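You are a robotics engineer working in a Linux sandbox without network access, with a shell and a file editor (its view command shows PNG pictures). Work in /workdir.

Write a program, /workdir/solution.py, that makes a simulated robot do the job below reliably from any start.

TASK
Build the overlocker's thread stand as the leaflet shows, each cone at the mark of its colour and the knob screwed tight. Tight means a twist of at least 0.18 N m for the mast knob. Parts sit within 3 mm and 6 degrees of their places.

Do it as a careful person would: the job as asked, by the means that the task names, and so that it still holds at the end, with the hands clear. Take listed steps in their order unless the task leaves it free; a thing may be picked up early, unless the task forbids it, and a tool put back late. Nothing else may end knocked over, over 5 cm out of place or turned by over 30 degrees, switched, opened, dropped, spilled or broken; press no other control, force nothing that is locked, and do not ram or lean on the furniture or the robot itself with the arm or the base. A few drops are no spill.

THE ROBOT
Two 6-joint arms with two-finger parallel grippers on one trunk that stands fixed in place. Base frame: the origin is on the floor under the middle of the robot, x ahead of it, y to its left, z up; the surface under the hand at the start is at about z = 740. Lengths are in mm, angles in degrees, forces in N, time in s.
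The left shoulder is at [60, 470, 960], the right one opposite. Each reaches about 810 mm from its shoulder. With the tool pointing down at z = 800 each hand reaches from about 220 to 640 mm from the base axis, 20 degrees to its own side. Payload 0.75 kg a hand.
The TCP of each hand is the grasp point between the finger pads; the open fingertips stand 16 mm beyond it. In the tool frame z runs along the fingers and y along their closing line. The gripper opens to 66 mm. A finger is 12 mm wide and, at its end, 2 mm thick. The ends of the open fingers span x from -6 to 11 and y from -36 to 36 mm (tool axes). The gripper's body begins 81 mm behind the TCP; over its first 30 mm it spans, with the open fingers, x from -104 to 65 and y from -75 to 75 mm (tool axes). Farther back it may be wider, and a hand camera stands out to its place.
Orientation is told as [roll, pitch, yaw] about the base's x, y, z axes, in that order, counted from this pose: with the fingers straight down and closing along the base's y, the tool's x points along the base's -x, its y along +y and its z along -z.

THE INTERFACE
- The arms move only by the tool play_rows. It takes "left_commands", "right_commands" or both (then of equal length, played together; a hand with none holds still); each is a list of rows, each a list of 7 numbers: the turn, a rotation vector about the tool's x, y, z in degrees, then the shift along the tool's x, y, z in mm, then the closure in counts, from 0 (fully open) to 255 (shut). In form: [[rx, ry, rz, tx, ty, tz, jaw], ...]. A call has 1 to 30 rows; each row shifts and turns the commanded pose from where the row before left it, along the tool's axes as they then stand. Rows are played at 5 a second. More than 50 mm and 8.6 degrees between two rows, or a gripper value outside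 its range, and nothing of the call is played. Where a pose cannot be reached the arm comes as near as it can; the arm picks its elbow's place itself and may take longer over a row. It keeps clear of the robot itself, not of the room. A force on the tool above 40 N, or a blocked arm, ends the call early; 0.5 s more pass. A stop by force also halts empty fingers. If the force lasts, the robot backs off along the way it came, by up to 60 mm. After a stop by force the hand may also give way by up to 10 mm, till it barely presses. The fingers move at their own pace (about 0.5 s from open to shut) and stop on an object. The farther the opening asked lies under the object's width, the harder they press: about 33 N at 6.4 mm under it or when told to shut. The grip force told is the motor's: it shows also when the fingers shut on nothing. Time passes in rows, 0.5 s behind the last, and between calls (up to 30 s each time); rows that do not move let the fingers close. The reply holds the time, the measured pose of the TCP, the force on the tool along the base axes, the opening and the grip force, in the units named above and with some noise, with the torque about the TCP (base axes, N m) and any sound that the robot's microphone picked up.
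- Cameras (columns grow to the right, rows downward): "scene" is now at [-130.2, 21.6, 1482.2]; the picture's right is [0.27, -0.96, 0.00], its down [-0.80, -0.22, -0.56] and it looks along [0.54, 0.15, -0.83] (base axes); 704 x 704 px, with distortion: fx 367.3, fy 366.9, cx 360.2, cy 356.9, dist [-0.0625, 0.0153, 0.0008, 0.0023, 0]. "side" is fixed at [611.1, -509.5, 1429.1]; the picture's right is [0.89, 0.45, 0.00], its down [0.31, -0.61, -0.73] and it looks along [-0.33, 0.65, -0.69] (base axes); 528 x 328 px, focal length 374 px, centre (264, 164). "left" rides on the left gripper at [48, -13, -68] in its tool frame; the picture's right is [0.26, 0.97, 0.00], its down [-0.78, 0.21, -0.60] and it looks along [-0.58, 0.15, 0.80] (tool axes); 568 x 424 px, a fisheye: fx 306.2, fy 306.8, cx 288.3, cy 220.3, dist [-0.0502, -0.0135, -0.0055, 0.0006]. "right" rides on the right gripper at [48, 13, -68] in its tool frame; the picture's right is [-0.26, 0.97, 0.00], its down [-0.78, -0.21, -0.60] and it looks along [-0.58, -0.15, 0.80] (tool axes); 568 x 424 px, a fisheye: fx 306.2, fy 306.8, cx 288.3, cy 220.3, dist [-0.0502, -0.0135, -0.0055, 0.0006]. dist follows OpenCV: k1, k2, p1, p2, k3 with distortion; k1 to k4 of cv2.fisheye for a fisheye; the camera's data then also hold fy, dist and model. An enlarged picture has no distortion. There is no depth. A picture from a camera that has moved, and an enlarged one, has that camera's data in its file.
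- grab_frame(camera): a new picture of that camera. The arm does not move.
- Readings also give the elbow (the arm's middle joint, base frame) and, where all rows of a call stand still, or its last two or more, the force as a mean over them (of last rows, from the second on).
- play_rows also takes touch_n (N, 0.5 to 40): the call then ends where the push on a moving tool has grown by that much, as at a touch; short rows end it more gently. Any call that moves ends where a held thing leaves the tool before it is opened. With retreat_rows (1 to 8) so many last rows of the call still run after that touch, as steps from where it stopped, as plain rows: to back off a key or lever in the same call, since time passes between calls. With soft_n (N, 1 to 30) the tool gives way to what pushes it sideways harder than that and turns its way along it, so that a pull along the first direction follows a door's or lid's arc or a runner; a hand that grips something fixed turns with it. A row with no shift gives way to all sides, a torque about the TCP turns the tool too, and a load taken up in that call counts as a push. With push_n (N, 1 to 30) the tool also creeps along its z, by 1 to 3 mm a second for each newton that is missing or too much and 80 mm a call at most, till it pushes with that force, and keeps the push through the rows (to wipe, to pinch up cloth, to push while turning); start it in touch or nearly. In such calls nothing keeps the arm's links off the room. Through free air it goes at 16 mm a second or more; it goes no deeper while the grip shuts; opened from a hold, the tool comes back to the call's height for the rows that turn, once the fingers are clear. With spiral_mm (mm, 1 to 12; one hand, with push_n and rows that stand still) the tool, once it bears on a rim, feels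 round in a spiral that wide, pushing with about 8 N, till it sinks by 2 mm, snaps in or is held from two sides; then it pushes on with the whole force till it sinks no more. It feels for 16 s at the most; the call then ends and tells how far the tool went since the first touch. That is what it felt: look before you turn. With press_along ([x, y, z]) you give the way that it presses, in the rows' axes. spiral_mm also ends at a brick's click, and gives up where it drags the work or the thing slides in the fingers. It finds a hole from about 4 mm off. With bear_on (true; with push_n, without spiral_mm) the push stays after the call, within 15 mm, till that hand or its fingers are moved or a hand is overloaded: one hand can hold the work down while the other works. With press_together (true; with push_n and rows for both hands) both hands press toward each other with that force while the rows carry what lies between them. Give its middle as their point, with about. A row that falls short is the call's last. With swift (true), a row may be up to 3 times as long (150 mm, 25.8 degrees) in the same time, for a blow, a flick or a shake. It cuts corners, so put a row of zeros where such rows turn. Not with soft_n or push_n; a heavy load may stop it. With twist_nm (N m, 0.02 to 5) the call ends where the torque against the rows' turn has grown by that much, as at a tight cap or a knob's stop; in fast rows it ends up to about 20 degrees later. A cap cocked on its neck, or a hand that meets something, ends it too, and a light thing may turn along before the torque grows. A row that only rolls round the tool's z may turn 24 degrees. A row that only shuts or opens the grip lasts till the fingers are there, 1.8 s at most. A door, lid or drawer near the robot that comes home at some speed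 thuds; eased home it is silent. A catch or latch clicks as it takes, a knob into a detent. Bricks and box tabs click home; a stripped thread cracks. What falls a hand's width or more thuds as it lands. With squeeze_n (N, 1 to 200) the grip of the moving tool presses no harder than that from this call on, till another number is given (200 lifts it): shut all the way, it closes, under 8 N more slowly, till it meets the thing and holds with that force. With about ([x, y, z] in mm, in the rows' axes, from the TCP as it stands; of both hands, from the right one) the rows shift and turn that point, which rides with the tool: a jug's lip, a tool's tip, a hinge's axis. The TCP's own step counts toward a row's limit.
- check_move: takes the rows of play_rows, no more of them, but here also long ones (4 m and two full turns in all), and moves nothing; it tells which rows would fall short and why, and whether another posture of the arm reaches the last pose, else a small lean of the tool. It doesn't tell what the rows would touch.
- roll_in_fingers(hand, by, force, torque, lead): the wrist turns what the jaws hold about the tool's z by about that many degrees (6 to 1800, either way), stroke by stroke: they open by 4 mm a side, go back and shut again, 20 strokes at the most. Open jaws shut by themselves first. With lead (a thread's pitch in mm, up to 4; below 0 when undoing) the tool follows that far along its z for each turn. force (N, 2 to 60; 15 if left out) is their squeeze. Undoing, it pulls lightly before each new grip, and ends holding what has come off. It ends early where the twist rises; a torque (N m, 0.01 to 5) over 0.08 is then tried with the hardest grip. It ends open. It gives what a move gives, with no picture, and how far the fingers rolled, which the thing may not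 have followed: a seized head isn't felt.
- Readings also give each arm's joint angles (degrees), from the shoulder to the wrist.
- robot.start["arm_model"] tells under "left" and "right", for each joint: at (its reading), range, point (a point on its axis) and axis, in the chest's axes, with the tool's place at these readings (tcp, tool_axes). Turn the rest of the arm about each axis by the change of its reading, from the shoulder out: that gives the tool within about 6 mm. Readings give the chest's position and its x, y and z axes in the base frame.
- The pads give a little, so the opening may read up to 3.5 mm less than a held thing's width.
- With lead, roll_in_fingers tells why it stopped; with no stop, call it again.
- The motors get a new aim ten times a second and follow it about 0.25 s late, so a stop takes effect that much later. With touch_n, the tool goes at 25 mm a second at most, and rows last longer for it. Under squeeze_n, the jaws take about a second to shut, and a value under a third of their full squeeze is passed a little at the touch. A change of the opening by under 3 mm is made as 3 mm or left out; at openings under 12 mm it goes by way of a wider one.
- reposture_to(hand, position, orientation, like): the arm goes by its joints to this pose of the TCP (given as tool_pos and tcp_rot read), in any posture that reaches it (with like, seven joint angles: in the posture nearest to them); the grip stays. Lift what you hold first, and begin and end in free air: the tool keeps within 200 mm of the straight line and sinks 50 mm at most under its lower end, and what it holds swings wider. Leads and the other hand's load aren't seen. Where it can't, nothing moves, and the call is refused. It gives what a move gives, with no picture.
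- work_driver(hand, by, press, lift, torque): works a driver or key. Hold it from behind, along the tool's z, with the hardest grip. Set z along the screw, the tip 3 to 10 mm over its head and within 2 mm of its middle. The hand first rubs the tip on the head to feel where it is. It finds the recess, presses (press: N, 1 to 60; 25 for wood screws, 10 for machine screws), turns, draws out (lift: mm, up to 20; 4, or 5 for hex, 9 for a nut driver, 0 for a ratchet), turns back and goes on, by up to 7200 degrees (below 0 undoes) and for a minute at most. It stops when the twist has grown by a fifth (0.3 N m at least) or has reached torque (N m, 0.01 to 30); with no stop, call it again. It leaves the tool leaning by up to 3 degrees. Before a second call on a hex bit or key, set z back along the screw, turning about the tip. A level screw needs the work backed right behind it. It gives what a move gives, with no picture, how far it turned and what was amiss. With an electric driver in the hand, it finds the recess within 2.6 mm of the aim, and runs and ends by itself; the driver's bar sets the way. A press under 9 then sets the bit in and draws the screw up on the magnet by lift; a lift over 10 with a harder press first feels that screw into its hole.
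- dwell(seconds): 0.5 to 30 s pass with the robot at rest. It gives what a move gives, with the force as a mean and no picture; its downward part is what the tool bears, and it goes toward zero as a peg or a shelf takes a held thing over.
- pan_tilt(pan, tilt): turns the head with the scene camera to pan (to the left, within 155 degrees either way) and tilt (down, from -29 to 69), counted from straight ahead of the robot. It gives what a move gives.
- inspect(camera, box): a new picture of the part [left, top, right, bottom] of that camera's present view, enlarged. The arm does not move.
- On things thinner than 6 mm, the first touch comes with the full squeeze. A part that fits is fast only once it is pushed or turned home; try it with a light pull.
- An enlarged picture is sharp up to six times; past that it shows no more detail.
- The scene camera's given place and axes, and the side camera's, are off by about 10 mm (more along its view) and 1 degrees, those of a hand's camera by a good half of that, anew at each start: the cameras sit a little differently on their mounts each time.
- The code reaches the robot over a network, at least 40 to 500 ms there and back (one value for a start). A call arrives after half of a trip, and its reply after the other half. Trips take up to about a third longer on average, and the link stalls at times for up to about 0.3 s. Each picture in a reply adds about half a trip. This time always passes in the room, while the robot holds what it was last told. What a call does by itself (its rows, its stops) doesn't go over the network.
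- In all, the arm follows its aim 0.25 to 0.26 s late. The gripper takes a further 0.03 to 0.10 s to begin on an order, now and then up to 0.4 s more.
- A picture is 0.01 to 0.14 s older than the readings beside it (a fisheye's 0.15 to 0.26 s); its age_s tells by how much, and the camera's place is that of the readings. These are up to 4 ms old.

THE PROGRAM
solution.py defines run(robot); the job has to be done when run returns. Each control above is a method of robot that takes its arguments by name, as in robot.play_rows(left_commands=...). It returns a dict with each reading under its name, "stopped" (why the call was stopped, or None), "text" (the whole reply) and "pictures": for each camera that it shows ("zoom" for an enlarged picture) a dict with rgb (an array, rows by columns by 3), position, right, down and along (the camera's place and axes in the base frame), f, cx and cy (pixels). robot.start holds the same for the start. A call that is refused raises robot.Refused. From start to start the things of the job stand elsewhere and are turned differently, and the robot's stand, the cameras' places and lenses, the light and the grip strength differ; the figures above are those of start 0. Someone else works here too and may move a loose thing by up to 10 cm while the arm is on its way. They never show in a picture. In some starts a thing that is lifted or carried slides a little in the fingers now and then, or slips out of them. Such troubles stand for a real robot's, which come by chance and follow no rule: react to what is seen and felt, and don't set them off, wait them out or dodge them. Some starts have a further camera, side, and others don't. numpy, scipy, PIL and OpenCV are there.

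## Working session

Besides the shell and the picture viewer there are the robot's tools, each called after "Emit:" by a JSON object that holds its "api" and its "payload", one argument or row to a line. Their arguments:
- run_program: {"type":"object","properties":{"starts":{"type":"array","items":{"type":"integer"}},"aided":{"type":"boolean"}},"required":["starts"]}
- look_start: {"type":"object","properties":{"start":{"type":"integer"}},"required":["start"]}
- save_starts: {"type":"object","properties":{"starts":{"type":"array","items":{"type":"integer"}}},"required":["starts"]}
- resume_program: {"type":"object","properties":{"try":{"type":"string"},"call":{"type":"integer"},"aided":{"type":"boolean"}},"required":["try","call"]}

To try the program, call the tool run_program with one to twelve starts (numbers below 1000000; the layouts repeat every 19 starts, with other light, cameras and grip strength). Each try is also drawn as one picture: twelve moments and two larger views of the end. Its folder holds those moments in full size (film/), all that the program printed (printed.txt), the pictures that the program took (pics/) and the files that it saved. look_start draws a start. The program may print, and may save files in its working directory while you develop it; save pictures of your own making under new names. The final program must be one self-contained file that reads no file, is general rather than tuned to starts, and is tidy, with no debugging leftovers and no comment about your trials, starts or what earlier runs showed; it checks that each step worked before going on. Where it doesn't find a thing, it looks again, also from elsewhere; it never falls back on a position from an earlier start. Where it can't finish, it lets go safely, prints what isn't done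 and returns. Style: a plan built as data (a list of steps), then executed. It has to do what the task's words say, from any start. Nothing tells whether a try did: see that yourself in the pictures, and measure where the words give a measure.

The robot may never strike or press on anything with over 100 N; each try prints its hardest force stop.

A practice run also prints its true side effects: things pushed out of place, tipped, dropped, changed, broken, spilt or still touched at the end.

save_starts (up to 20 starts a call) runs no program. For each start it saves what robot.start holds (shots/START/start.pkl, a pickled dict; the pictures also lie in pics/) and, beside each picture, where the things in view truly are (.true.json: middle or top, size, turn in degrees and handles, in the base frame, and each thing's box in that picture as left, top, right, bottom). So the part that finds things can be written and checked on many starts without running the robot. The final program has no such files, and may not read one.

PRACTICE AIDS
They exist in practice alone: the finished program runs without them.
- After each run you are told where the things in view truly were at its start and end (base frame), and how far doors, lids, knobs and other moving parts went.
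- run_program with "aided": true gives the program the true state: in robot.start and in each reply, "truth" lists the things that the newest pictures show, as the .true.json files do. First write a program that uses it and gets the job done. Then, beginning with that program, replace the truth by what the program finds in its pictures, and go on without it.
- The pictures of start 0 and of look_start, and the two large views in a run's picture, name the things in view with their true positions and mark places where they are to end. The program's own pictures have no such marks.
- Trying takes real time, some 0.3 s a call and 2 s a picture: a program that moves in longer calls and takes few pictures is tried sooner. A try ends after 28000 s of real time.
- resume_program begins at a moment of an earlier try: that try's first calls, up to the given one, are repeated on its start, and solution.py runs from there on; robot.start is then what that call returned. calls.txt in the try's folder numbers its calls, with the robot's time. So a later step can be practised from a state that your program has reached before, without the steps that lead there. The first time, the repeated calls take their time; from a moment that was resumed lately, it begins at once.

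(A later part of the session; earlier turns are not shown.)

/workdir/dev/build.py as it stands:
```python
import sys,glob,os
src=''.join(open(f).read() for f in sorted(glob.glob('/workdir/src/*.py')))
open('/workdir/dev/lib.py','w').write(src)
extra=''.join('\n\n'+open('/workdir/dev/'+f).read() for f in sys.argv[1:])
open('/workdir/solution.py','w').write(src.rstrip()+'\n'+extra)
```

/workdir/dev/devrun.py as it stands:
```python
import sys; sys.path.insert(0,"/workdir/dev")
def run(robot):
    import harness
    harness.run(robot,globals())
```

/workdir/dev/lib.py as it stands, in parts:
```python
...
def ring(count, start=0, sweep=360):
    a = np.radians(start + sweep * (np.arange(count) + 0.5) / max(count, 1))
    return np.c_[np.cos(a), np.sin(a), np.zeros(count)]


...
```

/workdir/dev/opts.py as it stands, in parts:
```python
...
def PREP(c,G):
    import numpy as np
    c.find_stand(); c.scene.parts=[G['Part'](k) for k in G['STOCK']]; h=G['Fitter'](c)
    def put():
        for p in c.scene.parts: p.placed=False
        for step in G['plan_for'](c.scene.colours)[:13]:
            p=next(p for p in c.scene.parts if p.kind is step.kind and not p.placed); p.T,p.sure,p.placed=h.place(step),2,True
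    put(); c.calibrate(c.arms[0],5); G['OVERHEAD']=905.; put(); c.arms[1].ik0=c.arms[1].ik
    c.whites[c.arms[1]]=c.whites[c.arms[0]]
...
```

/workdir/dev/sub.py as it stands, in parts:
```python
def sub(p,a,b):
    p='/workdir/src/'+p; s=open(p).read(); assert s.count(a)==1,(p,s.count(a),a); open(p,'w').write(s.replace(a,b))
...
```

```bash
cd /workdir/src; cat j_job.py
```

```text
# ---------------------------------------------------------------- the job

STROKE, SOCKET_PLAY = 160.0, 5.3
SNUG, TIGHT = 0.2, 0.3
CLEAR_OF_KNOB = 48.0
STOCK = [*CONES.values(), KNOBS, *[PADS] * 4, BARS, *[INSERTS] * 4, MASTS]

# Where a part is aimed, try after try, beside the place in which it is to be fitted.
SEARCH = [*np.zeros((3, 3)), *1.3 * ring(6)[[0, 3, 1, 4, 2, 5]], *2.4 * ring(6)]


@dataclass
class Step:
    """A part goes down by depth to its place, y along the stand and z over its base.

    It has found its way in once it is test deep, and is to end within slack of its place.
    """

    kind: Kind
    y: float
    z: float
    depth: float
    test: float = 8.0
    slack: float = 3.0


BAR_STEP = Step(BARS, 0, 190, 23, 17, 8)


def plan_for(colours):
    """The leaflet's steps, for the colours of the marks at the spindles."""
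    return ([Step(PADS, y, 0, SPINDLE_TOP) for y in SPINDLES]
            + [Step(INSERTS, y, PAD.height, SPINDLE_TOP - PAD.height) for y in SPINDLES]
            + [Step(CONES[colour], y, PAD.height, SPINDLE_TOP - PAD.height) for y, colour in zip(SPINDLES, colours)]
            + [Step(MASTS, 0, 0, SOCKET_TOP), BAR_STEP, Step(KNOBS, 0, 202, 11, 5.5)])


class Fitter(Handler):
    """Carries out the steps of the plan."""

    def __init__(self, cell):
        super().__init__(cell)
        self.bar = next(part for part in self.scene.parts if part.kind is BARS)
        self.lean, self.back_turn = np.zeros(3), SOCKET_PLAY + 3

    def place(self, step):
        return self.scene.base @ shift((0, step.y, step.z))

    def off_place(self, part, step):
        """Where a part is, seen from the step's place."""
        return (inv(self.place(step)) @ (part.holder.T @ part.held if part.holder else part.T))[:3, 3]

    def on_stud(self, part, step):
        x, y, z = self.off_place(part, step)
        return part.kind is KNOBS and np.hypot(x, y) < 9 and abs(z) < step.depth + 5

    def advance(self, step):
        """Takes the step's part one leg on; True once it is in its place."""
        loose = self.cell.survey(step.kind)
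        if self.on_stud(loose[0], step):
            return self.tighten(loose[0], step)
        leg = self.choose(loose, step)
        if not leg:
            self.drag(min(loose, key=lambda part: len(part.failed)))
            return False
        part, arm, hold, via = leg
        if not self.reach(arm, part, hold):
            return False
        self.take(arm, part, part.kind.squeeze)
        if part.kind is MASTS and via is None:
            self.measure(arm)
        self.lift(arm, step)
        part.failed = ()
        if via is not None:
            self.set_down(arm, via)
            return False
        self.mate(arm, step)
        if step.kind is KNOBS:
            self.twist(arm, STROKE, 15, SNUG)
            self.release(arm)
            return False
        self.seat(arm, self.lined_up(arm, self.place(step)))
        self.release(arm)
        return self.confirm(part, step, arm)

    def choose(self, loose, step):
        """One of the loose parts, and the arm, the hold and the stopover for its next leg; or None."""
        for part in sorted(loose, key=lambda part: (size(self.off_place(part, step)[:2]) > 35,
                                                    size(part.middle - self.arms[0].shoulder))):
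            leg = self.plan(part, self.place(step), step.depth + 14)
            if leg:
                return part, *leg
        return None

    def lift(self, arm, step):
        """Lifts the load off the table, or out of its place."""
        foot = self.off_place(arm.load, step)
        rise = step.depth + 14 - foot[2] if size(foot[:2]) < 20 else min(35, OVERHEAD - arm.T[2, 3])
        if rise > 0:
            self.carry(arm, shift(rise * Z) @ arm.T, 12, free=False)

    def aim(self, step):
        """The step's place, as it lies on a leaning mast."""
        return self.place(step) @ shift(self.lean)

    def mate(self, arm, step):
        """Starts the load in its place; where it catches it is lifted, measured and aimed anew.

        The new aim allows for the miss, except on the mast, which gives way with what lands on it.
        """
        part = arm.load
        self.hover(arm, lambda: self.aim(step), step.depth + 14)
        before, allowance = part.held, np.zeros(3)
        for aside in SEARCH:
            if size(gap(before, part.held)[:3]) > 12:
                raise Setback(f"the {part.kind.name} has turned in the hand")
            entered, foot = self.probe(arm, step, aside + allowance)
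            if entered:
                return
            if step.z < SOCKET_TOP:
                allowance = np.clip(allowance - np.clip((foot - aside) * (0.5, 0.5, 0), -1.2, 1.2), -2.5, 2.5)
            self.carry(arm, shift((step.depth + 12 - foot[2]) * Z) @ arm.T, 8, free=False)
            arm.rest()
            self.measure(arm)
        raise Setback(f"the {part.kind.name} does not go in")

    def probe(self, arm, step, offset):
        """Lowers the load gently at an offset from its place; gives whether it went in, and where its foot is.

        A pad that yields is pushed farther, as one that tips on the spindle yields at first too.
        """
        def push(depth):
            self.carry(arm, shift(-depth * Z) @ mouth, 3, free=False)
            self.measure(arm)
            return (inv(self.aim(step)) @ arm.T @ arm.load.held)[:3, 2:].T

        mouth = shift(step.depth * Z) @ self.lined_up(arm, self.aim(step) @ shift(offset))
        for height in (7, 4):
            self.carry(arm, shift(height * Z) @ mouth, 6)
        if arm.settle(shift(3 * Z) @ mouth, 0.8, 3, arm.load.held[:3, 3], slack=3) > 4:
            raise Setback(f"the {arm.side} arm is held up")
        axis, foot = push(step.test)
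        if step.kind is PADS and step.depth - foot[2] > size(foot[:2]) + 2:
            axis, foot = push(step.test + 8)
        deep = step.depth - foot[2] > step.test + (2 if step.kind is PADS else -3)
        return deep and size(foot[:2]) < 5 and angle(axis, Z) < 12, foot

    def measure(self, arm):
        """Also measures, for the knob, how far the mast's top leans in the play of its socket."""
        view = super().measure(arm)
        if arm.load.kind is KNOBS:
            seen = self.sight(arm, self.bar, self.place(BAR_STEP), view)
            self.lean = gap(self.place(BAR_STEP), seen.T)[3:] * (1, 1, 0) * seen.good(0.7)
        return view

    def tighten(self, knob, step):
        """Turns the knob down its thread, stroke by stroke, until it is down and stands up to a firm twist."""
        arm = self.nearest_arm(knob.middle)
        over = arm.ik(shift(28 * Z) @ self.place(step) @ KNOBS.grips[0], care=0)
        self.cell.move(arm, np.r_[over[:5], arm.joints[5]], CLEAR_OF_KNOB)
        arm.rest()
        resisted, restarts = False, 0
        for _ in range(18):
            self.locate_knob(arm, knob, step)
            if resisted and self.off_place(knob, step)[2] > 4 and restarts < 2:
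                restarts += 1
                self.regrip(arm, knob, step, STROKE, 15)
                arm.roll(-STROKE, 15)
            else:
                self.regrip(arm, knob, step, -STROKE, 200 if resisted else 15)
                if resisted and self.twist(arm, 70 - STROKE, 2, TIGHT):
                    return self.square_up(arm, step)
            resisted = self.twist(arm, STROKE, 15, SNUG)
            arm.rest(CLEAR_OF_KNOB, 3)
            self.let_go(arm)
        raise Setback("it does not come tight")

    def twist(self, arm, to, pace, torque):
        """Turns the knob until the last joint is at an angle; True if it stands up to the torque before that."""
        stopped = arm.roll(to, pace, twist_nm=torque)
        if stopped and "torque" not in stopped:
            raise Setback(f"the {arm.side} arm was stopped")
        return bool(stopped)

    def locate_knob(self, arm, knob, step):
        seen = self.sight(arm, knob, self.place(step) @ shift(np.clip(self.off_place(knob, step)[2], 0, 6) * Z))
        if not seen.good(0.55, 12):
            knob.sure = 0
            raise Setback("it is not on its stud")
        knob.T = self.place(step) @ shift(np.clip(gap(self.place(step), seen.T)[3:], (-6, -6, 0), (6, 6, 7)))

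    def regrip(self, arm, knob, step, turn, squeeze):
        """Turns the open fingers to the start of a stroke, and shuts them on the knob again."""
        arm.roll(turn, 23.5)
        tool = pose(swing(arm.T[:3, 2], -Z) @ arm.T[:3, :3], at(knob.T, KNOBS.grips[0][:3, 3]))
        if not any(arm.settle(tool, 1.5, 3, slack=2) < limit for limit in (3, 3, 5)):
            raise Setback("the fingers did not get to the knob")
        self.take(arm, knob, squeeze)
        self.right_mast(arm, step, 1.8)

    def right_mast(self, arm, step, tolerance):
        """Sets the mast upright by the knob."""
        goal = self.place(step) @ shift(min(self.off_place(arm.load, step)[2], 6) * Z)
        arm.settle(self.lined_up(arm, goal), tolerance, 2, arm.load.held[:3, 3], slack=4, learn=False)

    def square_up(self, arm, step):
        """Turns the mast back from the end of its play, so that it and the bar are little askew, and lets go."""
        knob = arm.load
        arm.roll(arm.q[5] * arm.sense - self.back_turn, 2)
        self.right_mast(arm, step, 0.9)
        self.release(arm)
        arm.rest()
        bar = self.sight(arm, self.bar, self.place(BAR_STEP))
        askew = gap(self.place(BAR_STEP), bar.T)[2] * bar.good()
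        if abs(askew) > 4.5:
            self.back_turn = (SOCKET_PLAY + self.back_turn - askew) / 2
            return False
        return self.confirm(knob, step, arm)

    def sight(self, arm, part, T, view=None):
        """Fits a part that should sit on the stand at T, or on a leaning mast near it, to a picture."""
        if view is None:
            view = self.cell.picture(arm)
            self.cell.sight_stand(arm, view)
        self.cell.mask(arm, view, part)
        starts = [T @ pose(rot(turn * Z)) for turn in (range(-10, 7, 2) if part.kind is BARS else (0,))]
        if part.kind in (BARS, KNOBS):
            shifts = grid(span(7, 1), span(7, 1), (0,))
            T = max((best_shift(view, part.shape.outline, start, shifts, 2.5) for start in starts), key=merit).T
        seen = fit([view], part.shape.outline, T, (2, 2, 3, 2, 2, 3), 10, noise=0.7)
        return seen if looks_like(view, self.cell.whites[arm], part.kind, seen.T) else Fit(T)

    def confirm(self, part, step, arm=None):
        """Looks, if need be from several sides, whether the part sits in its place."""
        tried = []
        for _ in range(3):
            arm = arm or self.cell.look_at(at(self.place(step), part.shape.middle), 240, tried)
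            if arm:
                arm.rest()
                seen = self.sight(arm, part, self.place(step))
                off = gap(self.place(step), seen.T)
                part.sure = 2 * seen.good(0.7 if part.kind is MASTS else 0.6)
                part.placed = part.sure > 0 and size(off[3:5]) < step.slack and abs(off[5]) < 3 and size(off[:2]) < 5
                if part.sure:
                    part.T = self.place(step) if part.placed else seen.T
                if part.placed:
                    break
            arm = None
        return part.placed

    def recover(self, step):
        """Frees the hands after a setback and looks for a lost part in its place; True if that completes the step."""
        for arm in self.arms:
            arm.bias = np.zeros(6)
            arm.rest()
            if not self.holds(arm):
                self.back_off(arm)
            elif self.on_stud(arm.load, step):
                self.release(arm)
            else:
                with suppress(Setback):
                    self.lift(arm, step)
                self.put_away(arm)
        for part in self.scene.known():
            near = part.kind is KNOBS or size(self.off_place(part, step)[:2]) < 20
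            if part.kind is step.kind and not part.sure and near and self.confirm(part, step):
                part.placed = part.kind is not KNOBS
                return part.placed
        return False

    def perform(self, step):
        """Works at a step until its part is seen in its place."""
        action = self.advance
        for _ in range(20):
            try:
                if action(step):
                    return
                action = self.advance
            except Setback as setback:
                print(f"{step.kind.name}: {setback}")
                action = self.recover
        raise Setback(f"the {step.kind.name} could not be fitted")

    def clear_hands(self):
        """Lets go of whatever is still held, on the nearest ground, and takes both hands away."""
        for arm in self.arms:
            with suppress(Setback):
                if self.holds(arm):
                    self.put_away(arm)
            with suppress(Setback):
                if self.holds(arm):
                    self.lower_until_touch(arm)
                    self.release(arm)
            with suppress(Setback):
                self.back_off(arm)
                self.cell.park(arm)


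def run(robot):
    cell = Cell(robot)
    try:
        cell.prepare(STOCK)
    except Setback as setback:
        print(f"Nothing is built: {setback}.")
        return
    fitter, plan = Fitter(cell), plan_for(cell.scene.colours)
    try:
        while plan:
            fitter.perform(plan[0])
            plan.pop(0)
        print("The thread stand is built and its knob is tight.")
    except Setback as setback:
        print(f"Stopped: {setback}. Not fitted: {', '.join(step.kind.name for step in plan)}.")
    fitter.clear_hands()
```

```bash
cd /workdir/dev; sed -i 's/; c.arms\[1\].ik0=c.arms\[1\].ik//' opts.py; cat opts.py; python3 build.py devrun.py
```

```text
STOP=0
def PREP(c,G):
    import numpy as np
    c.find_stand(); c.scene.parts=[G['Part'](k) for k in G['STOCK']]; h=G['Fitter'](c)
    def put():
        for p in c.scene.parts: p.placed=False
        for step in G['plan_for'](c.scene.colours)[:13]:
            p=next(p for p in c.scene.parts if p.kind is step.kind and not p.placed); p.T,p.sure,p.placed=h.place(step),2,True
    put(); c.calibrate(c.arms[0],5); G['OVERHEAD']=905.; put()
    c.whites[c.arms[1]]=c.whites[c.arms[0]]
def HOOK(c,h,D,G,robot,plan):
    h.arms=c.arms[:1]; G['SIDES']['right']=-1
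    la=c.look_at
    h.perform(plan[13])
    h.clear_hands()
```

Emit:
{"api": "resume_program", "payload": {
  "try": "035_start1012",
  "call": 547,
  "aided": true
}}

```text
start 1012: the program ran to its end; ended at 1264 s after 130 calls; force stops 0; side effects: none; picture: runs/040_start1012/film.png
truly, at the start (base frame, mm): foam pad middle [462.0, -30.0, 753.0], turned -90.0 degrees; centring insert middle [287.0, -200.0, 765.0], turned -38.0 degrees; yellow overlock cone middle [457.0, 416.0, 801.0], turned 76.0 degrees; foam pad middle [463.0, -180.0, 753.0], turned -15.0 degrees; centring insert middle [283.0, -31.0, 769.0], turned 104.0 degrees; green overlock cone middle [361.0, 563.0, 801.0], turned 163.0 degrees; foam pad middle [367.0, -48.0, 753.0], turned 54.0 degrees; centring insert middle [217.0, -10.0, 769.0], turned -90.0 degrees; red overlock cone middle [473.0, 545.0, 801.0], turned -15.0 degrees; foam pad middle [368.0, -180.0, 753.0], turned 76.0 degrees; centring insert middle [250.0, -97.0, 769.0], turned -168.0 degrees; blue overlock cone middle [347.0, 445.0, 801.0], turned -90.0 degrees; square mast middle [302.0, 204.0, 765.0], turned 178.0 degrees; thread guide bar middle [230.0, 205.0, 765.0], turned -90.0 degrees; mast knob middle [285.0, 470.0, 759.0], turned -12.0 degrees; thread stand board middle [342.0, 205.0, 749.0], turned -90.0 degrees
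truly, at the end (base frame, mm): foam pad middle [406.0, 253.0, 767.0], turned 45.0 degrees; yellow overlock cone middle [407.0, 328.0, 824.0], turned 107.0 degrees; foam pad middle [407.0, 82.0, 767.0], turned -74.0 degrees; centring insert middle [407.0, 253.0, 792.0], turned 149.0 degrees; green overlock cone middle [407.0, 252.0, 824.0], turned 85.0 degrees; foam pad middle [406.0, 328.0, 767.0], turned 152.0 degrees; red overlock cone middle [408.0, 156.0, 824.0], turned -75.0 degrees; foam pad middle [407.0, 157.0, 767.0], turned 134.0 degrees; blue overlock cone middle [407.0, 81.0, 824.0], turned -149.0 degrees; square mast middle [407.0, 205.0, 869.0], turned 0.0 degrees; thread guide bar middle [407.0, 205.0, 959.0], turned 90.0 degrees; mast knob middle [285.0, 470.0, 759.0], turned -12.0 degrees; thread stand base middle [407.0, 205.0, 791.0], turned -90.0 degrees; thread stand board middle [342.0, 205.0, 749.0], turned -90.0 degrees; ribbon reel middle [567.0, -510.0, 749.0], turned -75.0 degrees; white sample box lid flap middle [547.0, -588.0, 741.0], turned to 0.0 degrees (shut 90.0, open 0.0)
truly, parts that move: white sample box left lid wing turns from 90 (shut) to 0 (open) degrees: 0 at the start, 0 to 0 on the way, 0 at the end; white sample box lid flap turns from 90 (shut) to 0 (open) degrees: 0 at the start, 0 to 0 on the way, 0 at the end
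```

```bash
cd /workdir/runs/040_start1012; cat printed.txt | tail; grep -v "slide" notes.txt | cut -c1-220 | tail -50
```

```text
1016 STEP 0 call 24
1020 observe 8 left guide bar:found[-214.    1.   -8.]/0
1034 observe 9 right
1038 observe 10 right
1046 observe 11 left knob:found[-122.  263.   -5.]/1
1050 observe 12 left
1050 NO PLAN [   1.    -0.    -0.     0.     1.    -0.     0.     0.     1.  -213.6   -1.2  -13.8]
1059 observe 13 left target [ 0.2 -1.4  0.2 -0.6  2.6 -0.5]
1085 DRAG [  43.6 -227.    -0.5]
1089 observe 14 left guide bar:found[-172. -228.  -10.]/1
1095 observe 15 left
1095 NO PLAN [   1.     0.     0.    -0.     1.     0.    -0.    -0.     1.  -172.  -230.   -15.8]
1101 observe 16 left target [-0.2 -0.2 -0.2  0.3 -0.1  1.3]
1113 DRAG [ -2.7 -11.7   1.3]
1117 observe 17 left guide bar:found[-172. -237.  -10.]/1
1124 observe 18 left
1128 observe 19 left
1145 observe 20 right
1155 observe 21 right
1168 observe 22 left
1179 observe 23 left
1190 observe 24 left
1196 observe 25 left
1206 observe 26 left guide bar:found[-172. -237.   -9.]/0
1214 observe 27 left
1214 PLAN guide bar 0 left from [-172. -236.  -10.] tilt 0 [-0. -3. 18.] 38 None
1224 observe 28 left target [ 0.3 -0.7 -0.1 -0.1 -0.2 -0.4]
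1233 picked True guide bar w 19.20 grip 29.60
1245 measure 29 guide bar w 19.20 moved [ 0.1 -0.3 -0.1  0.1  0.1 -1.3] scores ['0.97/92', '0.97/92', '0.83/69'] stand 0.83/69 [ 0.2 -0.1 -1.2] at [  0.2  -0.9 226.5]
1251 measure 30 guide bar w 19.20 moved [ 0.   0.   0.  -0.  -0.  -0.1] scores ['0.97/92', '0.99/92', '0.76/83'] stand 0.76/83 [0.6 0.2 2.5] at [ -0.6  -0.1 193.2]
1259 sight 31 guide bar 0.99/117 [ 0.  -0.7  0.1 -1.6  0.2 -2.1]
1259 confirm True guide bar
1264 cpu 65.60
```

View /workdir/runs/040_start1012/film.png

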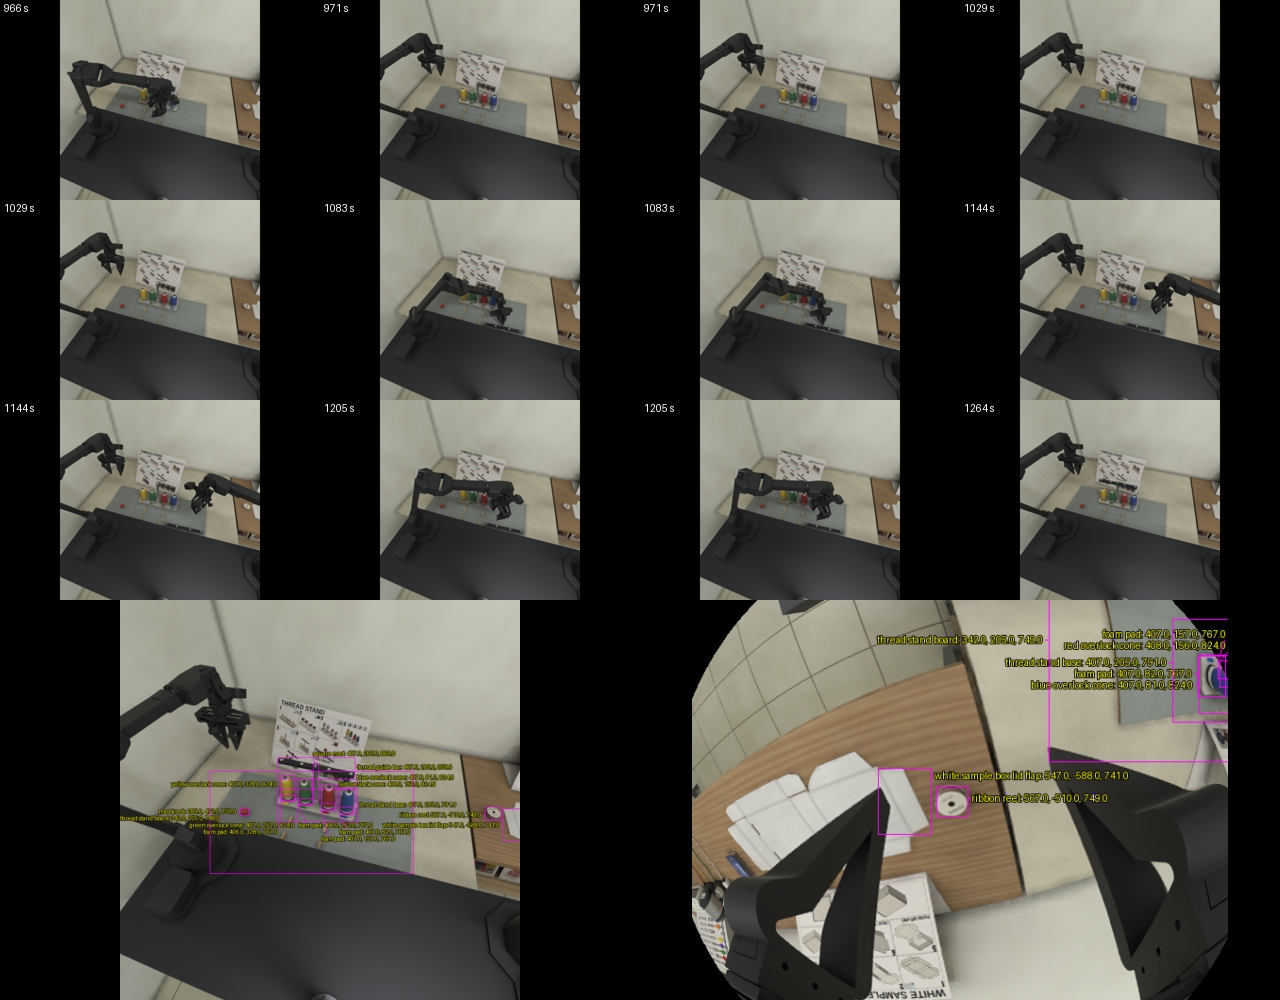

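```bash
cd /workdir/src; cat h_cell.py
```

```text
# ---------------------------------------------------------------- looking and moving

OVERHEAD = 905.0
PATIENCE = 36
SAG = np.array([0.3, 0.3, 0.3, 1.2, 1.2, 1.2])
SIDES = {"left": 1, "right": -1}
SURVEY = ((-140, 0), (-110, -290), (30, -330), (-90, 260), (30, 300), (-70, 460), (150, 430),
          (-170, -180), (-60, -470), (40, 0), (150, -400), (-190, 380))


class Cell:
    """The robot at the table: it moves its arms clear of things and keeps the scene up to date."""

    def __init__(self, robot):
        self.robot = robot
        self.arms = [Arm(robot, side) for side in SIDES]
        self.whites = {}
        self.scene = self.calibration = None

    def park(self, arm):
        place = arm.shoulder + [270, -20 * SIDES[arm.side], 110]
        goal = arm.ik(pose(tool_turn(0), place))
        if np.abs(goal - arm.joints).max() > 3:
            self.travel(arm, goal)

    def travel(self, arm, goal, opening=None):
        if arm.lost:
            arm.find_aim()
        stops = route(self.scene, arm, goal) if self.scene else [goal]
        path = [q for a, b in zip([arm.joints] + stops, stops) for q in arm.sweep(a, b)]
        if arm.follow(path, opening, learn=False):
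            raise Setback(f"the {arm.side} arm was stopped on its way")

    def move(self, arm, goal, opening=None):
        """Takes an arm to a posture, with the other one out of its way."""
        self.park(self.arms[arm is self.arms[0]])
        self.travel(arm, goal, opening)

    def picture(self, arm):
        """A picture from a hand's camera, in its true place."""
        view = View(self.robot.grab_frame(camera=arm.side)["pictures"][arm.side], arm.correction)
        arm.q = arm.ik(view.told @ inv(arm.told_mount), care=0)
        return view

    def mask(self, arm, view, but=None):
        """Notes in a view what the fingers, the platform and the other parts hide."""
        view.uncover()
        for side in (1, -1):
            view.cover(at(arm.T, finger_points(arm.width, side)), 0, int(view.f[0] / 80))
        if but is not None and but.holder:
            return
        if arm.load:
            view.cover(at(arm.T @ arm.load.held, arm.load.shape.hull), 0, 8)
        edge = PLATFORM.middle + PLATFORM.half * [1, 0, 1]
        for y in span(560, 80):
            view.cover(edge + grid((-150, -50, 0), (y - 40, y, y + 40), (-30, 0)), size(edge + y * Y - view.eye) - 40)
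        for part in self.scene.known(but):
            if part.sure:
                view.cover(at(part.T, part.shape.hull))

    def stand_shape(self, eye):
        return stand_outline(eye, self.scene.colours, self.scene.slid)

    def find_stand(self):
        """Looks for the stand with the head, turning it until the stand shows."""
        found = find_stand(View(self.robot.start["pictures"]["scene"]))
        for pan in (20, 0, 40, -20):
            if found:
                break
            for arm in self.arms:
                self.park(arm)
            self.robot.pan_tilt(pan=pan, tilt=52)
            found = find_stand(View(self.robot.grab_frame(camera="scene")["pictures"]["scene"]))
        if not found:
            raise Setback("the stand is not in sight")
        self.calibration = Calibration(self.arms, found[0])
        self.scene = Scene(self.calibration.stand, found[1])

    def sight_fingers(self, arm):
        """Measures where a hand's camera sits, from the fingers in its picture."""
        view = self.picture(arm)
        view.T = arm.mount

        def shape(_):
            return finger_outline(arm.width)

        rough = best_shift(view, shape, np.eye(4), grid(span(13.5, 1.5), span(12, 1.5), span(18, 2)))
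        seen = fit([view], shape, rough.T, (0.6, 0.6, 0.6, 4, 4, 4), 5, view.T)
        if seen.good(0.7, 30):
            self.calibration.add(arm, None, inv(seen.T) @ view.T, seen.information)
        return seen.good(0.7, 30)

    def sight_stand(self, arm, view, doubt=1.0):
        """Improves the calibration from the stand in a hand's picture, and sets the scene as it shows there."""
        self.scene.move_to(self.calibration.stand)
        self.mask(arm, view)
        T = self.scene.stand
        if doubt > 10:
            found = find_stand(view)
            T = found[0] if found else best_shift(view, self.stand_shape, T, grid(*[span(40, 2)] * 2, (0,)), 3).T
        spread = min(doubt, 8) * np.array([0.25, 0.25, 0.35, 1, 1, 1])
        seen = fit([view], self.stand_shape, T, 3 * spread, 3 + 1.4 * min(doubt, 8), view.T)
        if doubt <= 1 and seen.score < 0.75 and self.base_has_slid(view, seen.score):
            seen = fit([view], self.stand_shape, T, 3 * spread, 4.4, view.T)
        if not (seen.good(0.6, 70) or doubt <= 1 and seen.good(0.78)):
            return False
        camera = inv(seen.T) @ view.T
        self.calibration.add(arm, arm.q, camera, seen.information)
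        view.T = arm.correction @ view.told
        rest = gap(inv(self.calibration.stand) @ view.T, camera)
        rest = np.linalg.solve(seen.information + np.diag(1 / SAG ** 2), seen.information @ rest)
        self.scene.move_to(view.T @ nudge(-rest) @ inv(view.T) @ self.calibration.stand)
        if self.whites.get(arm) is None:
            self.whites[arm] = white_of(view, self.scene.stand)
        return True

    def base_has_slid(self, view, score):
        """Notes the base's new place if it fits a view far better there than the stand did, with this score."""
        def shape(eye):
            return base_outline(eye, self.scene.colours)

        scene, shifts = self.scene, grid(span(12, 1.5), span(12, 1.5), (0,))
        starts = [scene.base @ pose(rot(turn * Z)) for turn in span(6, 1.5)]
        rough = max((best_shift(view, shape, start, shifts) for start in starts), key=merit)
        seen = fit([view], shape, rough.T, (0.3, 0.3, 2, 3, 3, 1.5), 5)
        way = gap(scene.base, seen.T) * (0, 0, 1, 1, 1, 0)
        slid = seen.good(max(0.75, score + 0.15), 60) and size(way * (0, 0, 2.5, 1, 1, 0)) > 2.5
        if slid:
            scene.slid = scene.slid @ nudge(way)
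            for part in scene.parts:
                if part.placed:
                    part.T = scene.base @ inv(scene.base @ nudge(-way)) @ part.T
        return slid

    def calibrate(self, arm, count):
        """Looks at the fingers and the stand from several postures, until the arm is calibrated."""
        tried, fingers, sightings = [], 0, 0
        while (sightings < count or fingers < 2) and len(tried) < count + 5:
            target = at(self.scene.stand, (-20, 0 if arm.side == "left" else -80, 0))
            goal = vantage(self.scene, arm, target, 290 if arm.side == "left" else 380, tried, OVERHEAD)
            if goal is None:
                break
            tried.append(goal)
            self.move(arm, goal, (44, OPEN)[fingers > 0])
            arm.rest()
            if fingers < 2:
                fingers += self.sight_fingers(arm)
            sightings += self.sight_stand(arm, self.picture(arm), (40, 6, 3)[min(sightings, 2)])
        if sightings < 2 or not fingers:
            raise Setback(f"the {arm.side} hand's camera could not be calibrated")

    def prepare(self, kinds):
        """Finds the stand and calibrates both arms on it; the parts of these kinds are then to be found."""
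        for attempts_left in (2, 1, 0):
            try:
                self.find_stand()
                for arm, count in zip(self.arms, (6, 3)):
                    self.calibrate(arm, count)
                self.scene.parts = [Part(kind) for kind in kinds]
                return
            except Setback:
                if not attempts_left:
                    raise

    def observe(self, arm, target=None):
        """Takes a picture and brings the places of the loose parts up to date with it."""
        scene, view = self.scene, self.picture(arm)
        self.sight_stand(arm, view)
        for part in scene.known():
            if not part.placed and size(part.middle - view.eye) < SIGHT:
                self.follow_part(arm, view, part, part is target)
        for kind in dict.fromkeys(part.kind for part in scene.parts):
            missing = [part for part in scene.parts if part.kind is kind and not part.sure]
            if missing:
                self.mask(arm, view)
                for _, seen in zip(missing, search(scene, view, self.whites[arm], kind)):
                    middle = at(seen.T, kind.shape.middle)
                    part = min((part for part in missing if not part.sure),
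                               key=lambda part: np.inf if part.T is None else size(middle - part.middle))
                    part.T, part.sure = seen.T, 1
        return view

    def follow_part(self, arm, view, part, aimed):
        """Fits a known part anew if enough of it is in sight, and notes if it has gone."""
        self.mask(arm, view, part)
        best = 0
        for loose in (False, True):
            seen = fit_resting(self.scene, view, part.kind, part.T, 5 + 3 * loose, loose)
            if not whole(view, part.kind, seen, 0.35 if aimed else 0.75):
                return
            if part.kind is MASTS:
                other = fit_resting(self.scene, view, MASTS, turned(seen.T, rot(180 * Z), part.middle), 5, loose)
                seen = other if other.good(seen.score + 0.08, 0.8 * seen.count) else seen
            alike = part.sure > 1 and seen.good(0.8) or looks_like(view, self.whites[arm], part.kind, seen.T)
            if seen.good(0.62 if aimed else 0.78) and alike:
                part.T, part.sure = seen.T, part.sure + 1
                return
            best = max(best, seen.score)
        if aimed or part.sure < 2 or best < 0.5:
            part.sure = 0

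    def look_at(self, target, distance, tried):
        """Brings a hand's camera over a point, turned unlike the postures tried; None if none can."""
        for arm in sorted(self.arms, key=lambda arm: size(target - arm.shoulder) - 60 * SIDES[arm.side]):
            goal = vantage(self.scene, arm, target, distance, tried, OVERHEAD)
            if goal is not None:
                tried.append(goal)
                self.move(arm, goal, OPEN)
                arm.rest()
                return arm
        tried.append(self.arms[0].joints)
        return None

    def survey(self, kind):
        """The loose parts of a kind, after looking at and for all parts until each has been seen twice."""
        loose, visits = [part for part in self.scene.parts if not part.placed], defaultdict(list)
        while True:
            ready = [part for part in loose if part.kind is kind and part.sure > 1]
            doubtful = [part for part in loose if part.sure < 2
                        and part.sought < PATIENCE * (2 if part.kind is kind and not ready else 1)]
            if ready and not doubtful:
                return ready
            if not doubtful:
                raise Setback("it is not to be found")
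            key, target = self.next_look(doubtful, visits)
            arm = self.look_at(target, max(210, 290 - 35 * len(visits[key])), visits[key])
            if arm:
                self.observe(arm)
            for part in doubtful:
                part.sought = 0 if part.sure > 1 else part.sought + 1
                if part.sure == 1 and len(visits[part]) > 2:
                    part.T, part.sure, visits[part] = None, 0, []

    def next_look(self, doubtful, visits):
        """The part or the spot on the table that is most worth a look, and its place."""
        known = [part for part in doubtful if part.T is not None]
        wanted = [(part.sure, part, part.middle) for part in known]
        if not all(part.sure for part in doubtful):
            for spot in SURVEY:
                place = at(self.scene.stand, (*spot, BOARD_TOP))
                way = min((size(place - part.middle) for part in known if not part.sure), default=0)
                wanted.append((0.3 + way / 1500, spot, place))
        return min(wanted, key=lambda want: want[0] + 2 * len(visits[want[1]]))[1:]
```

```bash
cd /workdir/src; cat d_arm.py; cat ../runs/035_start1016/printed.txt
```

```text
# ---------------------------------------------------------------- the arms

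JOINTS = [0, 1, 3, 4, 5, 6]
MARGINS = np.array([5, 4, 4, 12, 6, 8])
DROOP = np.array([0, 0.85, 0.4, 2.2, 1.05, 0])
FRICTION = np.array([0.14, 0.4, 0.38, 0.13, 0.16, 0.15])


class Setback(Exception):
    """Something went wrong that another attempt may put right."""


class Arm:
    """One arm: its kinematics, its calibration, and moves that allow for the joints' friction."""

    def __init__(self, robot, side):
        self.robot, self.side = robot, side
        start, model = robot.start, robot.start["arm_model"][side]
        points, axes = np.array(model["point"])[JOINTS], np.array(model["axis"])[JOINTS]
        self.limits = np.array(model["range"])[JOINTS]
        self.shoulder = points[1] + start["chest position"]
        self.sense = np.sign(axes[0, 2])
        self.upper, self.fore = size(points[2] - points[1]), size(points[4] - points[2])
        self.hand = size(model["tcp"] - points[4])
        self.crook = angle(points[2] - points[1], Z) - model["at"][1]
        self.offsets = np.zeros(6)
        self.read(start)
        self.told_mount = inv(self.fk(self.q)) @ View(start["pictures"][side]).told
        self.mount = self.told_mount
        self.forget_aim()
        self.bias = np.zeros(6)
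        self.opening = OPEN
        self.load = None

    def order(self, control, **arguments):
        try:
            self.read(control(**arguments))
        except self.robot.Refused as refusal:
            self.forget_aim()
            raise Setback(f"the {self.side} arm refused a move ({refusal})") from refusal

    def read(self, reply):
        turns = reply[self.side + "_tcp_rot"]
        R = rot(turns[2] * Z) @ rot(turns[1] * Y) @ rot(turns[0] * X) @ rot(180 * Y)
        self.q = self.ik(pose(R, reply[self.side + "_tool_pos"]), care=0)
        self.width = reply[self.side + "_gripper_width"]
        self.reply = reply

    def skeleton(self, q):
        """The elbow, the wrist and the tool's pose at these joint angles."""
        waist = rot(self.sense * q[0] * Z)
        elbow = self.shoulder + self.upper * (waist @ rot((q[1] + self.crook) * Y))[:, 2]
        forearm = waist @ rot((q[1] + q[2]) * Y)
        wrist = elbow + self.fore * forearm[:, 2]
        R = forearm @ rot(self.sense * q[3] * Z) @ rot(q[4] * Y) @ rot(self.sense * q[5] * Z)
        return elbow, wrist, pose(R, wrist + self.hand * R[:, 2])

    def fk(self, q):
        return self.skeleton(q)[2]

    def ik(self, T, care=1.0):
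        """The joint angles for a pose, or None where it is not within reach by this share of the usual margins."""
        wrist = T[:3, 3] - self.hand * T[:3, 2] - self.shoulder
        cosine = (wrist @ wrist - self.upper ** 2 - self.fore ** 2) / (2 * self.upper * self.fore)
        if care and cosine > 1 - 0.025 * care:
            return None
        bend = np.arccos(np.clip(cosine, -1, 1))
        rise = np.arctan2(self.fore * np.sin(bend), self.upper + self.fore * np.cos(bend))
        pitch = angle(wrist, Z) - np.degrees(rise)
        R = (rot(heading(wrist) * Z) @ rot((pitch + np.degrees(bend)) * Y)).T @ T[:3, :3]
        q = np.array([heading(wrist), pitch - self.crook, np.degrees(bend) + self.crook,
                      heading(R[:, 2]), angle(R[:, 2], Z), heading([-R[2, 0], R[2, 1]])])
        q[[0, 3, 5]] *= self.sense
        spare = np.minimum(q - self.offsets - self.limits[:, 0], self.limits[:, 1] - q + self.offsets)
        return q if not care or (spare > care * MARGINS).all() and q[4] > 10 + 8 * care else None

    @property
    def joints(self):
        """The true joint angles."""
        return self.q + self.offsets

    @property
    def T(self):
        """The tool's true pose."""
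        return self.fk(self.joints)

    @property
    def correction(self):
        """What takes the camera's told pose to its true one."""
        return self.T @ self.mount @ inv(self.fk(self.q) @ self.told_mount)

    def balls(self, q, gripper):
        """The forearm and the gripper, given as balls in the tool's frame, at these joint angles."""
        elbow, wrist, T = self.skeleton(q)
        return np.vstack([np.c_[np.linspace(wrist, elbow, 7), np.full(7, 42)],
                          np.c_[at(T, gripper[:, :3]), gripper[:, 3]]])

    def play(self, aims, opening=None, **options):
        """Plays one row towards each aim, given in joint angles as the motors read them."""
        self.opening = self.opening if opening is None else opening
        jaw = int(round(255 * (1 - np.clip(self.opening / OPEN, 0, 1))))
        last, rows = self.aim, []
        for aim in aims:
            step = gap(self.fk(last), self.fk(aim))
            most = 23.9 if np.allclose(last[:5], aim[:5]) else 8.2
            pieces = int(max(size(step[:3]) / most, size(step[3:]) / 48)) + 1
            poses = [self.fk(q) for q in np.linspace(last, aim, pieces + 1)]
            rows += [[*map(float, gap(a, b).round(5)), jaw] for a, b in zip(poses, poses[1:])]
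            last = aim
        self.aim = np.array(last)
        for first in range(0, len(rows), 30):
            self.order(self.robot.play_rows, **{self.side + "_commands": rows[first:first + 30]}, **options)
            if self.reply["stopped"] or "out of reach" in self.reply["text"]:
                self.forget_aim()
                return self.reply["stopped"] or "out of reach"
        return None

    def find_aim(self):
        """In free air, gives the motors a known aim again."""
        position, turns = self.reply[self.side + "_tool_pos"], self.reply[self.side + "_tcp_rot"]
        self.read(self.reply)
        self.aim, self.lost, self.bias = self.q.copy(), False, np.zeros(6)
        with suppress(Setback):
            self.order(self.robot.reposture_to, hand=self.side, position=position, orientation=turns,
                       like=self.reply[self.side + "_joint angles"])

    def forget_aim(self):
        self.aim, self.lost = self.q.copy(), True

    def lead(self, q, motion):
        """How far the aim has to run ahead of each joint, against gravity and friction, to make this motion."""
        def energy(angles):
            elbow, wrist, T = self.skeleton(angles)
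            return np.degrees(elbow[2] + 2 * wrist[2] + T[2, 3]) / 1000

        torque = jacobian(energy, q)[1]
        friction = FRICTION + [0, 0.42 * abs(torque[1]), 0, 0, 0, 0]
        return self.bias + DROOP * torque + friction * np.clip(motion / 0.04, -1, 1)

    def follow(self, path, opening=None, learn=True, **options):
        """Runs through true joint angles, a row for each, and learns from how far it falls short."""
        path = np.array(path) - self.offsets
        motions = np.diff(np.vstack([self.q, path]), axis=0)
        aims = [q + self.lead(q, motion) for q, motion in zip(path, motions)]
        stopped = self.play(aims + aims[-1:], opening, **options)
        if learn and not stopped:
            miss = size(gap(self.fk(path[-1]), self.fk(self.q)))
            self.bias = self.bias + (path[-1] - self.q) * 0.7 / max(1, miss / 4)
        return stopped

    def rest(self, opening=None, rows=1, **options):
        """Takes the strain off the joints, so that they do not creep, and sets the fingers."""
        return self.play([self.q + self.lead(self.q, np.zeros(6))] * rows, opening, **options)

    def roll(self, to, step, **options):
        """Turns the last joint alone to an angle, counted clockwise."""
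        goal = np.r_[self.aim[:5], to * self.sense]
        return self.play(np.linspace(self.aim, goal, int(size(goal - self.aim) / step) + 2)[1:], **options)

    def straight(self, goal, step=30.0, start=None):
        """Joint angles along the straight way to a pose, or None where it leaves the reach."""
        path = [self.joints if start is None else start]
        T = self.fk(path[0])
        way = gap(T, goal)
        count = int(max(size(way[3:]) / step, size(way[:3]) / min(6.0, step / 2))) + 1
        for k in range(1, count + 1):
            q = self.ik(between(T, goal, k / count), care=0.5 * (k == count))
            if q is None or np.abs(q - path[-1]).max() > 30:
                return None
            path.append(q)
        return path[1:]

    def sweep(self, start, end, step=42.0):
        """Joint angles along the straight way between two postures, eased at both ends."""
        poses = [self.fk(q) for q in np.linspace(start, end, 9)]
        ways = np.array([gap(a, b) for a, b in zip(poses, poses[1:])])
        rows = 8 * max(np.linalg.norm(ways[:, 3:], axis=1).max() / step,
                       np.linalg.norm(ways[:, :3], axis=1).max() / 7.2, np.abs(end - start).max() / 100)
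        speeds = np.r_[0.5, np.ones(int(rows)), 0.5]
        return [start + (end - start) * share for share in np.cumsum(speeds) / speeds.sum()]

    def slide(self, goal, step=30.0, learn=True):
        """Moves the tool straight to a pose."""
        path = self.straight(goal, step)
        if path is None:
            raise Setback(f"the {self.side} arm cannot reach its goal")
        return self.follow(path, learn=learn)

    def settle(self, goal, tolerance, tries, point=(0, 0, 0), slack=1.0, learn=True):
        """Corrects the pose until a point that rides with the tool is in place; its height may be slacker."""
        miss, stopped = np.inf, None
        for attempt in range(tries + 1):
            before, miss = miss, size((at(goal, point) - at(self.T, point)) / (1, 1, slack))
            if miss < tolerance or attempt == tries or stopped or miss > max(5, 0.8 * before):
                return miss
            stopped = self.slide(goal, learn=learn)


centring insert: the fingers did not get to the centring insert
mast: the mast does not go in
mast: the mast does not go in
mast: the mast does not go in
knob: it is not on its stud
knob: it is not to be found
knob: it is not to be found
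knob: it is not to be found
knob: it is not to be found
knob: it is not to be found
knob: it is not to be found
knob: it is not to be found
knob: it is not to be found
Stopped: the knob could not be fitted. Not fitted: knob.
```

```bash
cd /workdir/dev; cp opts.py opts_drag.py; echo "STOP=99" > opts.py; python3 - <<'E'
from sub import sub
sub('j_job.py' if False else '../src/j_job.py','*2.4 * ring(6)]','*2.4 * ring(6), *3.6 * ring(8)]') 
E
grep -n "^SEARCH" ../src/j_job.py; cat sub.py; grep -n "SOCKET\|^MAST\b\|^MAST =" ../src/c_shapes.py | head; python3 build.py devrun.py
```

```text
9:SEARCH = [*np.zeros((3, 3)), *1.3 * ring(6)[[0, 3, 1, 4, 2, 5]], *2.4 * ring(6), *3.6 * ring(8)]
def sub(p,a,b):
    p='/workdir/src/'+p; s=open(p).read(); assert s.count(a)==1,(p,s.count(a),a); open(p,'w').write(s.replace(a,b))
def between(p,a,z,b):
    """replaces from a up to (not including) z"""
    p='/workdir/src/'+p; s=open(p).read(); i=s.index(a); j=s.index(z,i) if z else len(s); open(p,'w').write(s[:i]+b+s[j:])
88:SPINDLE_TOP, SOCKET_TOP, BOARD_TOP, TABLE_TOP = 70.0, 30.0, -14.0, -23.0
97:POSTS = Prism([((0, 0, SOCKET_TOP / 2), (11.5, 11.5, SOCKET_TOP / 2))]
116:    pieces = [rectangle(SOCKET_TOP * Z, (6.4, 6.4), (5, 5), DARK),
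117:              rectangle(SOCKET_TOP * Z, (11.35, 11.35), (4, 4), BRIGHT),
162:MAST = Prism([((0, 0, 96), (6, 6, 94)), ((0, 0, 201.5), (4, 4, 11.5))], mast_outline)
```

Emit:
{"api": "run_program", "payload": {
  "starts": [1016,1035],
  "aided": true
}}

```text
start 1016: the program ran to its end; ended at 1320 s after 960 calls; force stops 0; side effects: none; picture: runs/041_start1016/film.png
truly, at the start (base frame, mm): foam pad middle [392.0, -13.0, 753.0], turned -67.0 degrees; centring insert middle [386.0, -223.0, 769.0], turned -84.0 degrees; yellow overlock cone middle [542.0, 395.0, 801.0], turned -90.0 degrees; foam pad middle [507.0, -155.0, 753.0], turned 100.0 degrees; centring insert middle [492.0, -254.0, 765.0], turned 104.0 degrees; green overlock cone middle [510.0, 637.0, 763.0], turned -8.0 degrees; foam pad middle [475.0, -80.0, 753.0], turned -90.0 degrees; centring insert middle [317.0, -60.0, 769.0], turned -90.0 degrees; red overlock cone middle [591.0, 498.0, 801.0], turned 19.0 degrees; foam pad middle [580.0, -249.0, 750.0], turned -12.0 degrees; centring insert middle [376.0, -154.0, 769.0], turned -170.0 degrees; blue overlock cone middle [443.0, 462.0, 801.0], turned 104.0 degrees; square mast middle [402.0, 154.0, 765.0], turned 177.0 degrees; thread guide bar middle [330.0, 155.0, 765.0], turned -90.0 degrees; mast knob middle [395.0, 332.0, 759.0], turned 139.0 degrees; thread stand board middle [442.0, 155.0, 749.0], turned -90.0 degrees
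truly, at the end (base frame, mm): foam pad middle [508.0, 278.0, 767.0], turned 157.0 degrees; centring insert middle [508.0, 107.0, 792.0], turned 19.0 degrees; yellow overlock cone middle [509.0, 278.0, 824.0], turned -74.0 degrees; foam pad middle [508.0, 106.0, 767.0], turned -78.0 degrees; centring insert middle [507.0, 32.0, 792.0], turned -120.0 degrees; green overlock cone middle [508.0, 201.0, 824.0], turned -44.0 degrees; foam pad middle [508.0, 202.0, 767.0], turned 31.0 degrees; centring insert middle [508.0, 278.0, 792.0], turned -60.0 degrees; red overlock cone middle [508.0, 107.0, 824.0], turned -26.0 degrees; foam pad middle [508.0, 32.0, 767.0], turned -56.0 degrees; centring insert middle [508.0, 202.0, 792.0], turned -18.0 degrees; blue overlock cone middle [507.0, 32.0, 824.0], turned -151.0 degrees; square mast middle [507.0, 155.0, 869.0], turned 3.0 degrees; thread guide bar middle [507.0, 155.0, 959.0], turned 94.0 degrees; mast knob middle [507.0, 155.0, 975.0], turned 109.0 degrees

start 1035: the program ran to its end; ended at 1523 s after 875 calls; force stops 0; side effects: none; picture: runs/041_start1035/film.png
truly, at the start (base frame, mm): foam pad middle [392.0, -13.0, 753.0], turned -67.0 degrees; centring insert middle [386.0, -223.0, 769.0], turned -84.0 degrees; yellow overlock cone middle [542.0, 395.0, 801.0], turned -90.0 degrees; foam pad middle [507.0, -155.0, 753.0], turned 100.0 degrees; centring insert middle [492.0, -254.0, 765.0], turned 104.0 degrees; green overlock cone middle [510.0, 637.0, 763.0], turned -8.0 degrees; foam pad middle [475.0, -80.0, 753.0], turned -90.0 degrees; centring insert middle [317.0, -60.0, 769.0], turned -90.0 degrees; red overlock cone middle [591.0, 498.0, 801.0], turned 19.0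 degrees; foam pad middle [580.0, -249.0, 750.0], turned -12.0 degrees; centring insert middle [376.0, -154.0, 769.0], turned -170.0 degrees; blue overlock cone middle [443.0, 462.0, 801.0], turned 104.0 degrees; square mast middle [402.0, 154.0, 765.0], turned 177.0 degrees; thread guide bar middle [330.0, 155.0, 765.0], turned -90.0 degrees; mast knob middle [395.0, 332.0, 759.0], turned 139.0 degrees; thread stand board middle [442.0, 155.0, 749.0], turned -90.0 degrees
truly, at the end (base frame, mm): foam pad middle [508.0, 278.0, 767.0], turned 156.0 degrees; centring insert middle [508.0, 107.0, 792.0], turned 18.0 degrees; yellow overlock cone middle [509.0, 278.0, 824.0], turned 54.0 degrees; foam pad middle [508.0, 106.0, 767.0], turned 149.0 degrees; centring insert middle [507.0, 31.0, 792.0], turned -122.0 degrees; green overlock cone middle [507.0, 202.0, 824.0], turned -45.0 degrees; foam pad middle [508.0, 203.0, 767.0], turned 30.0 degrees; centring insert middle [508.0, 278.0, 792.0], turned -106.0 degrees; red overlock cone middle [508.0, 107.0, 824.0], turned -20.0 degrees; foam pad middle [508.0, 32.0, 767.0], turned -46.0 degrees; centring insert middle [508.0, 202.0, 792.0], turned -19.0 degrees; blue overlock cone middle [508.0, 32.0, 824.0], turned -152.0 degrees; square mast middle [510.0, 157.0, 869.0], turned 0.0 degrees; thread guide bar middle [512.0, 160.0, 959.0], turned 84.0 degrees; mast knob middle [513.0, 160.0, 975.0], turned 10.0 degrees
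the knob could not be fitted
```

```bash
cd /workdir/runs; for r in 041_start1016 041_start1035; do echo == $r; grep -E "STEP|PRINT|STOP|!!|GAVE|cpu" $r/notes.txt | cut -c1-200; done
```

```text
== 041_start1016
62 STEP 0 call 36
199 STEP 1 call 102
248 STEP 2 call 138
333 STEP 3 call 197
383 STEP 4 call 238
419 STEP 5 call 262
458 STEP 6 call 289
512 STEP 7 call 330
550 STEP 8 call 357
598 STEP 9 call 397
662 STEP 10 call 439
699 STEP 11 call 465
734 STEP 12 call 490
888 PRINT mast: the mast has turned in the hand
1041 STEP 13 call 783
1076 STEP 14 call 806
1222 STOP left stopped in row 19 (left hand): the held thing left the tool; the commanded pose is now the measured one
1222 PRINT knob: the left arm was stopped
1244 STOP left stopped in row 7 (left hand): the held thing left the tool; the commanded pose is now the measured one
1244 PRINT knob: the left arm was stopped
1264 STOP left stopped in row 7 (left hand): the held thing left the tool; the commanded pose is now the measured one
1264 PRINT knob: the left arm was stopped
1298 STOP left stopped in row 3 (left hand): the torque grew by the amount asked; the commanded pose is now the measured one
1307 STOP left stopped in row 7 (left hand): the torque grew by the amount asked; the commanded pose is now the measured one
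1313 STEP 15 call 957
1320 cpu 96.21
== 041_start1035
69 STEP 0 call 37
218 STEP 1 call 102
274 STEP 2 call 136
355 STEP 3 call 183
464 STEP 4 call 268
532 STEP 5 call 303
573 STEP 6 call 327
617 STEP 7 call 352
656 STEP 8 call 375
680 STOP left stopped in row 8 (left hand): the held thing left the tool; the commanded pose is now the measured one
680 !! hover the left arm was stopped on its way
680 PRINT yellow cone: the left arm was stopped on its way
772 STEP 9 call 441
869 STEP 10 call 491
909 STEP 11 call 514
951 STEP 12 call 540
970 STOP left stopped in row 4 (left hand): the held thing left the tool; the commanded pose is now the measured one
970 !! carry the left arm was stopped
970 PRINT mast: the left arm was stopped
1075 STEP 13 call 614
1113 STEP 14 call 637
1250 STOP left stopped in row 20 (left hand): the held thing left the tool; the commanded pose is now the measured one
1250 PRINT knob: the left arm was stopped
1290 STOP left stopped in row 8 (left hand): the held thing left the tool; the commanded pose is now the measured one
1290 PRINT knob: the left arm was stopped
1314 STOP left stopped in row 8 (left hand): the held thing left the tool; the commanded pose is now the measured one
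1314 PRINT knob: the left arm was stopped
1338 STOP left stopped in row 8 (left hand): the held thing left the tool; the commanded pose is now the measured one
1338 PRINT knob: the left arm was stopped
1363 STOP left stopped in row 8 (left hand): the held thing left the tool; the commanded pose is now the measured one
1363 PRINT knob: the left arm was stopped
1387 STOP left stopped in row 8 (left hand): the held thing left the tool; the commanded pose is now the measured one
1387 PRINT knob: the left arm was stopped
1429 STOP left stopped in row 7 (left hand): the held thing left the tool; the commanded pose is now the measured one
1429 PRINT knob: the left arm was stopped
1469 STOP left stopped in row 8 (left hand): the held thing left the tool; the commanded pose is now the measured one
1469 PRINT knob: the left arm was stopped
1492 STOP left stopped in row 8 (left hand): the held thing left the tool; the commanded pose is now the measured one
1492 PRINT knob: the left arm was stopped
1516 STOP left stopped in row 8 (left hand): the held thing left the tool; the commanded pose is now the measured one
1516 PRINT knob: the left arm was stopped
1516 GAVE UP the knob could not be fitted
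1523 cpu 102.63
```

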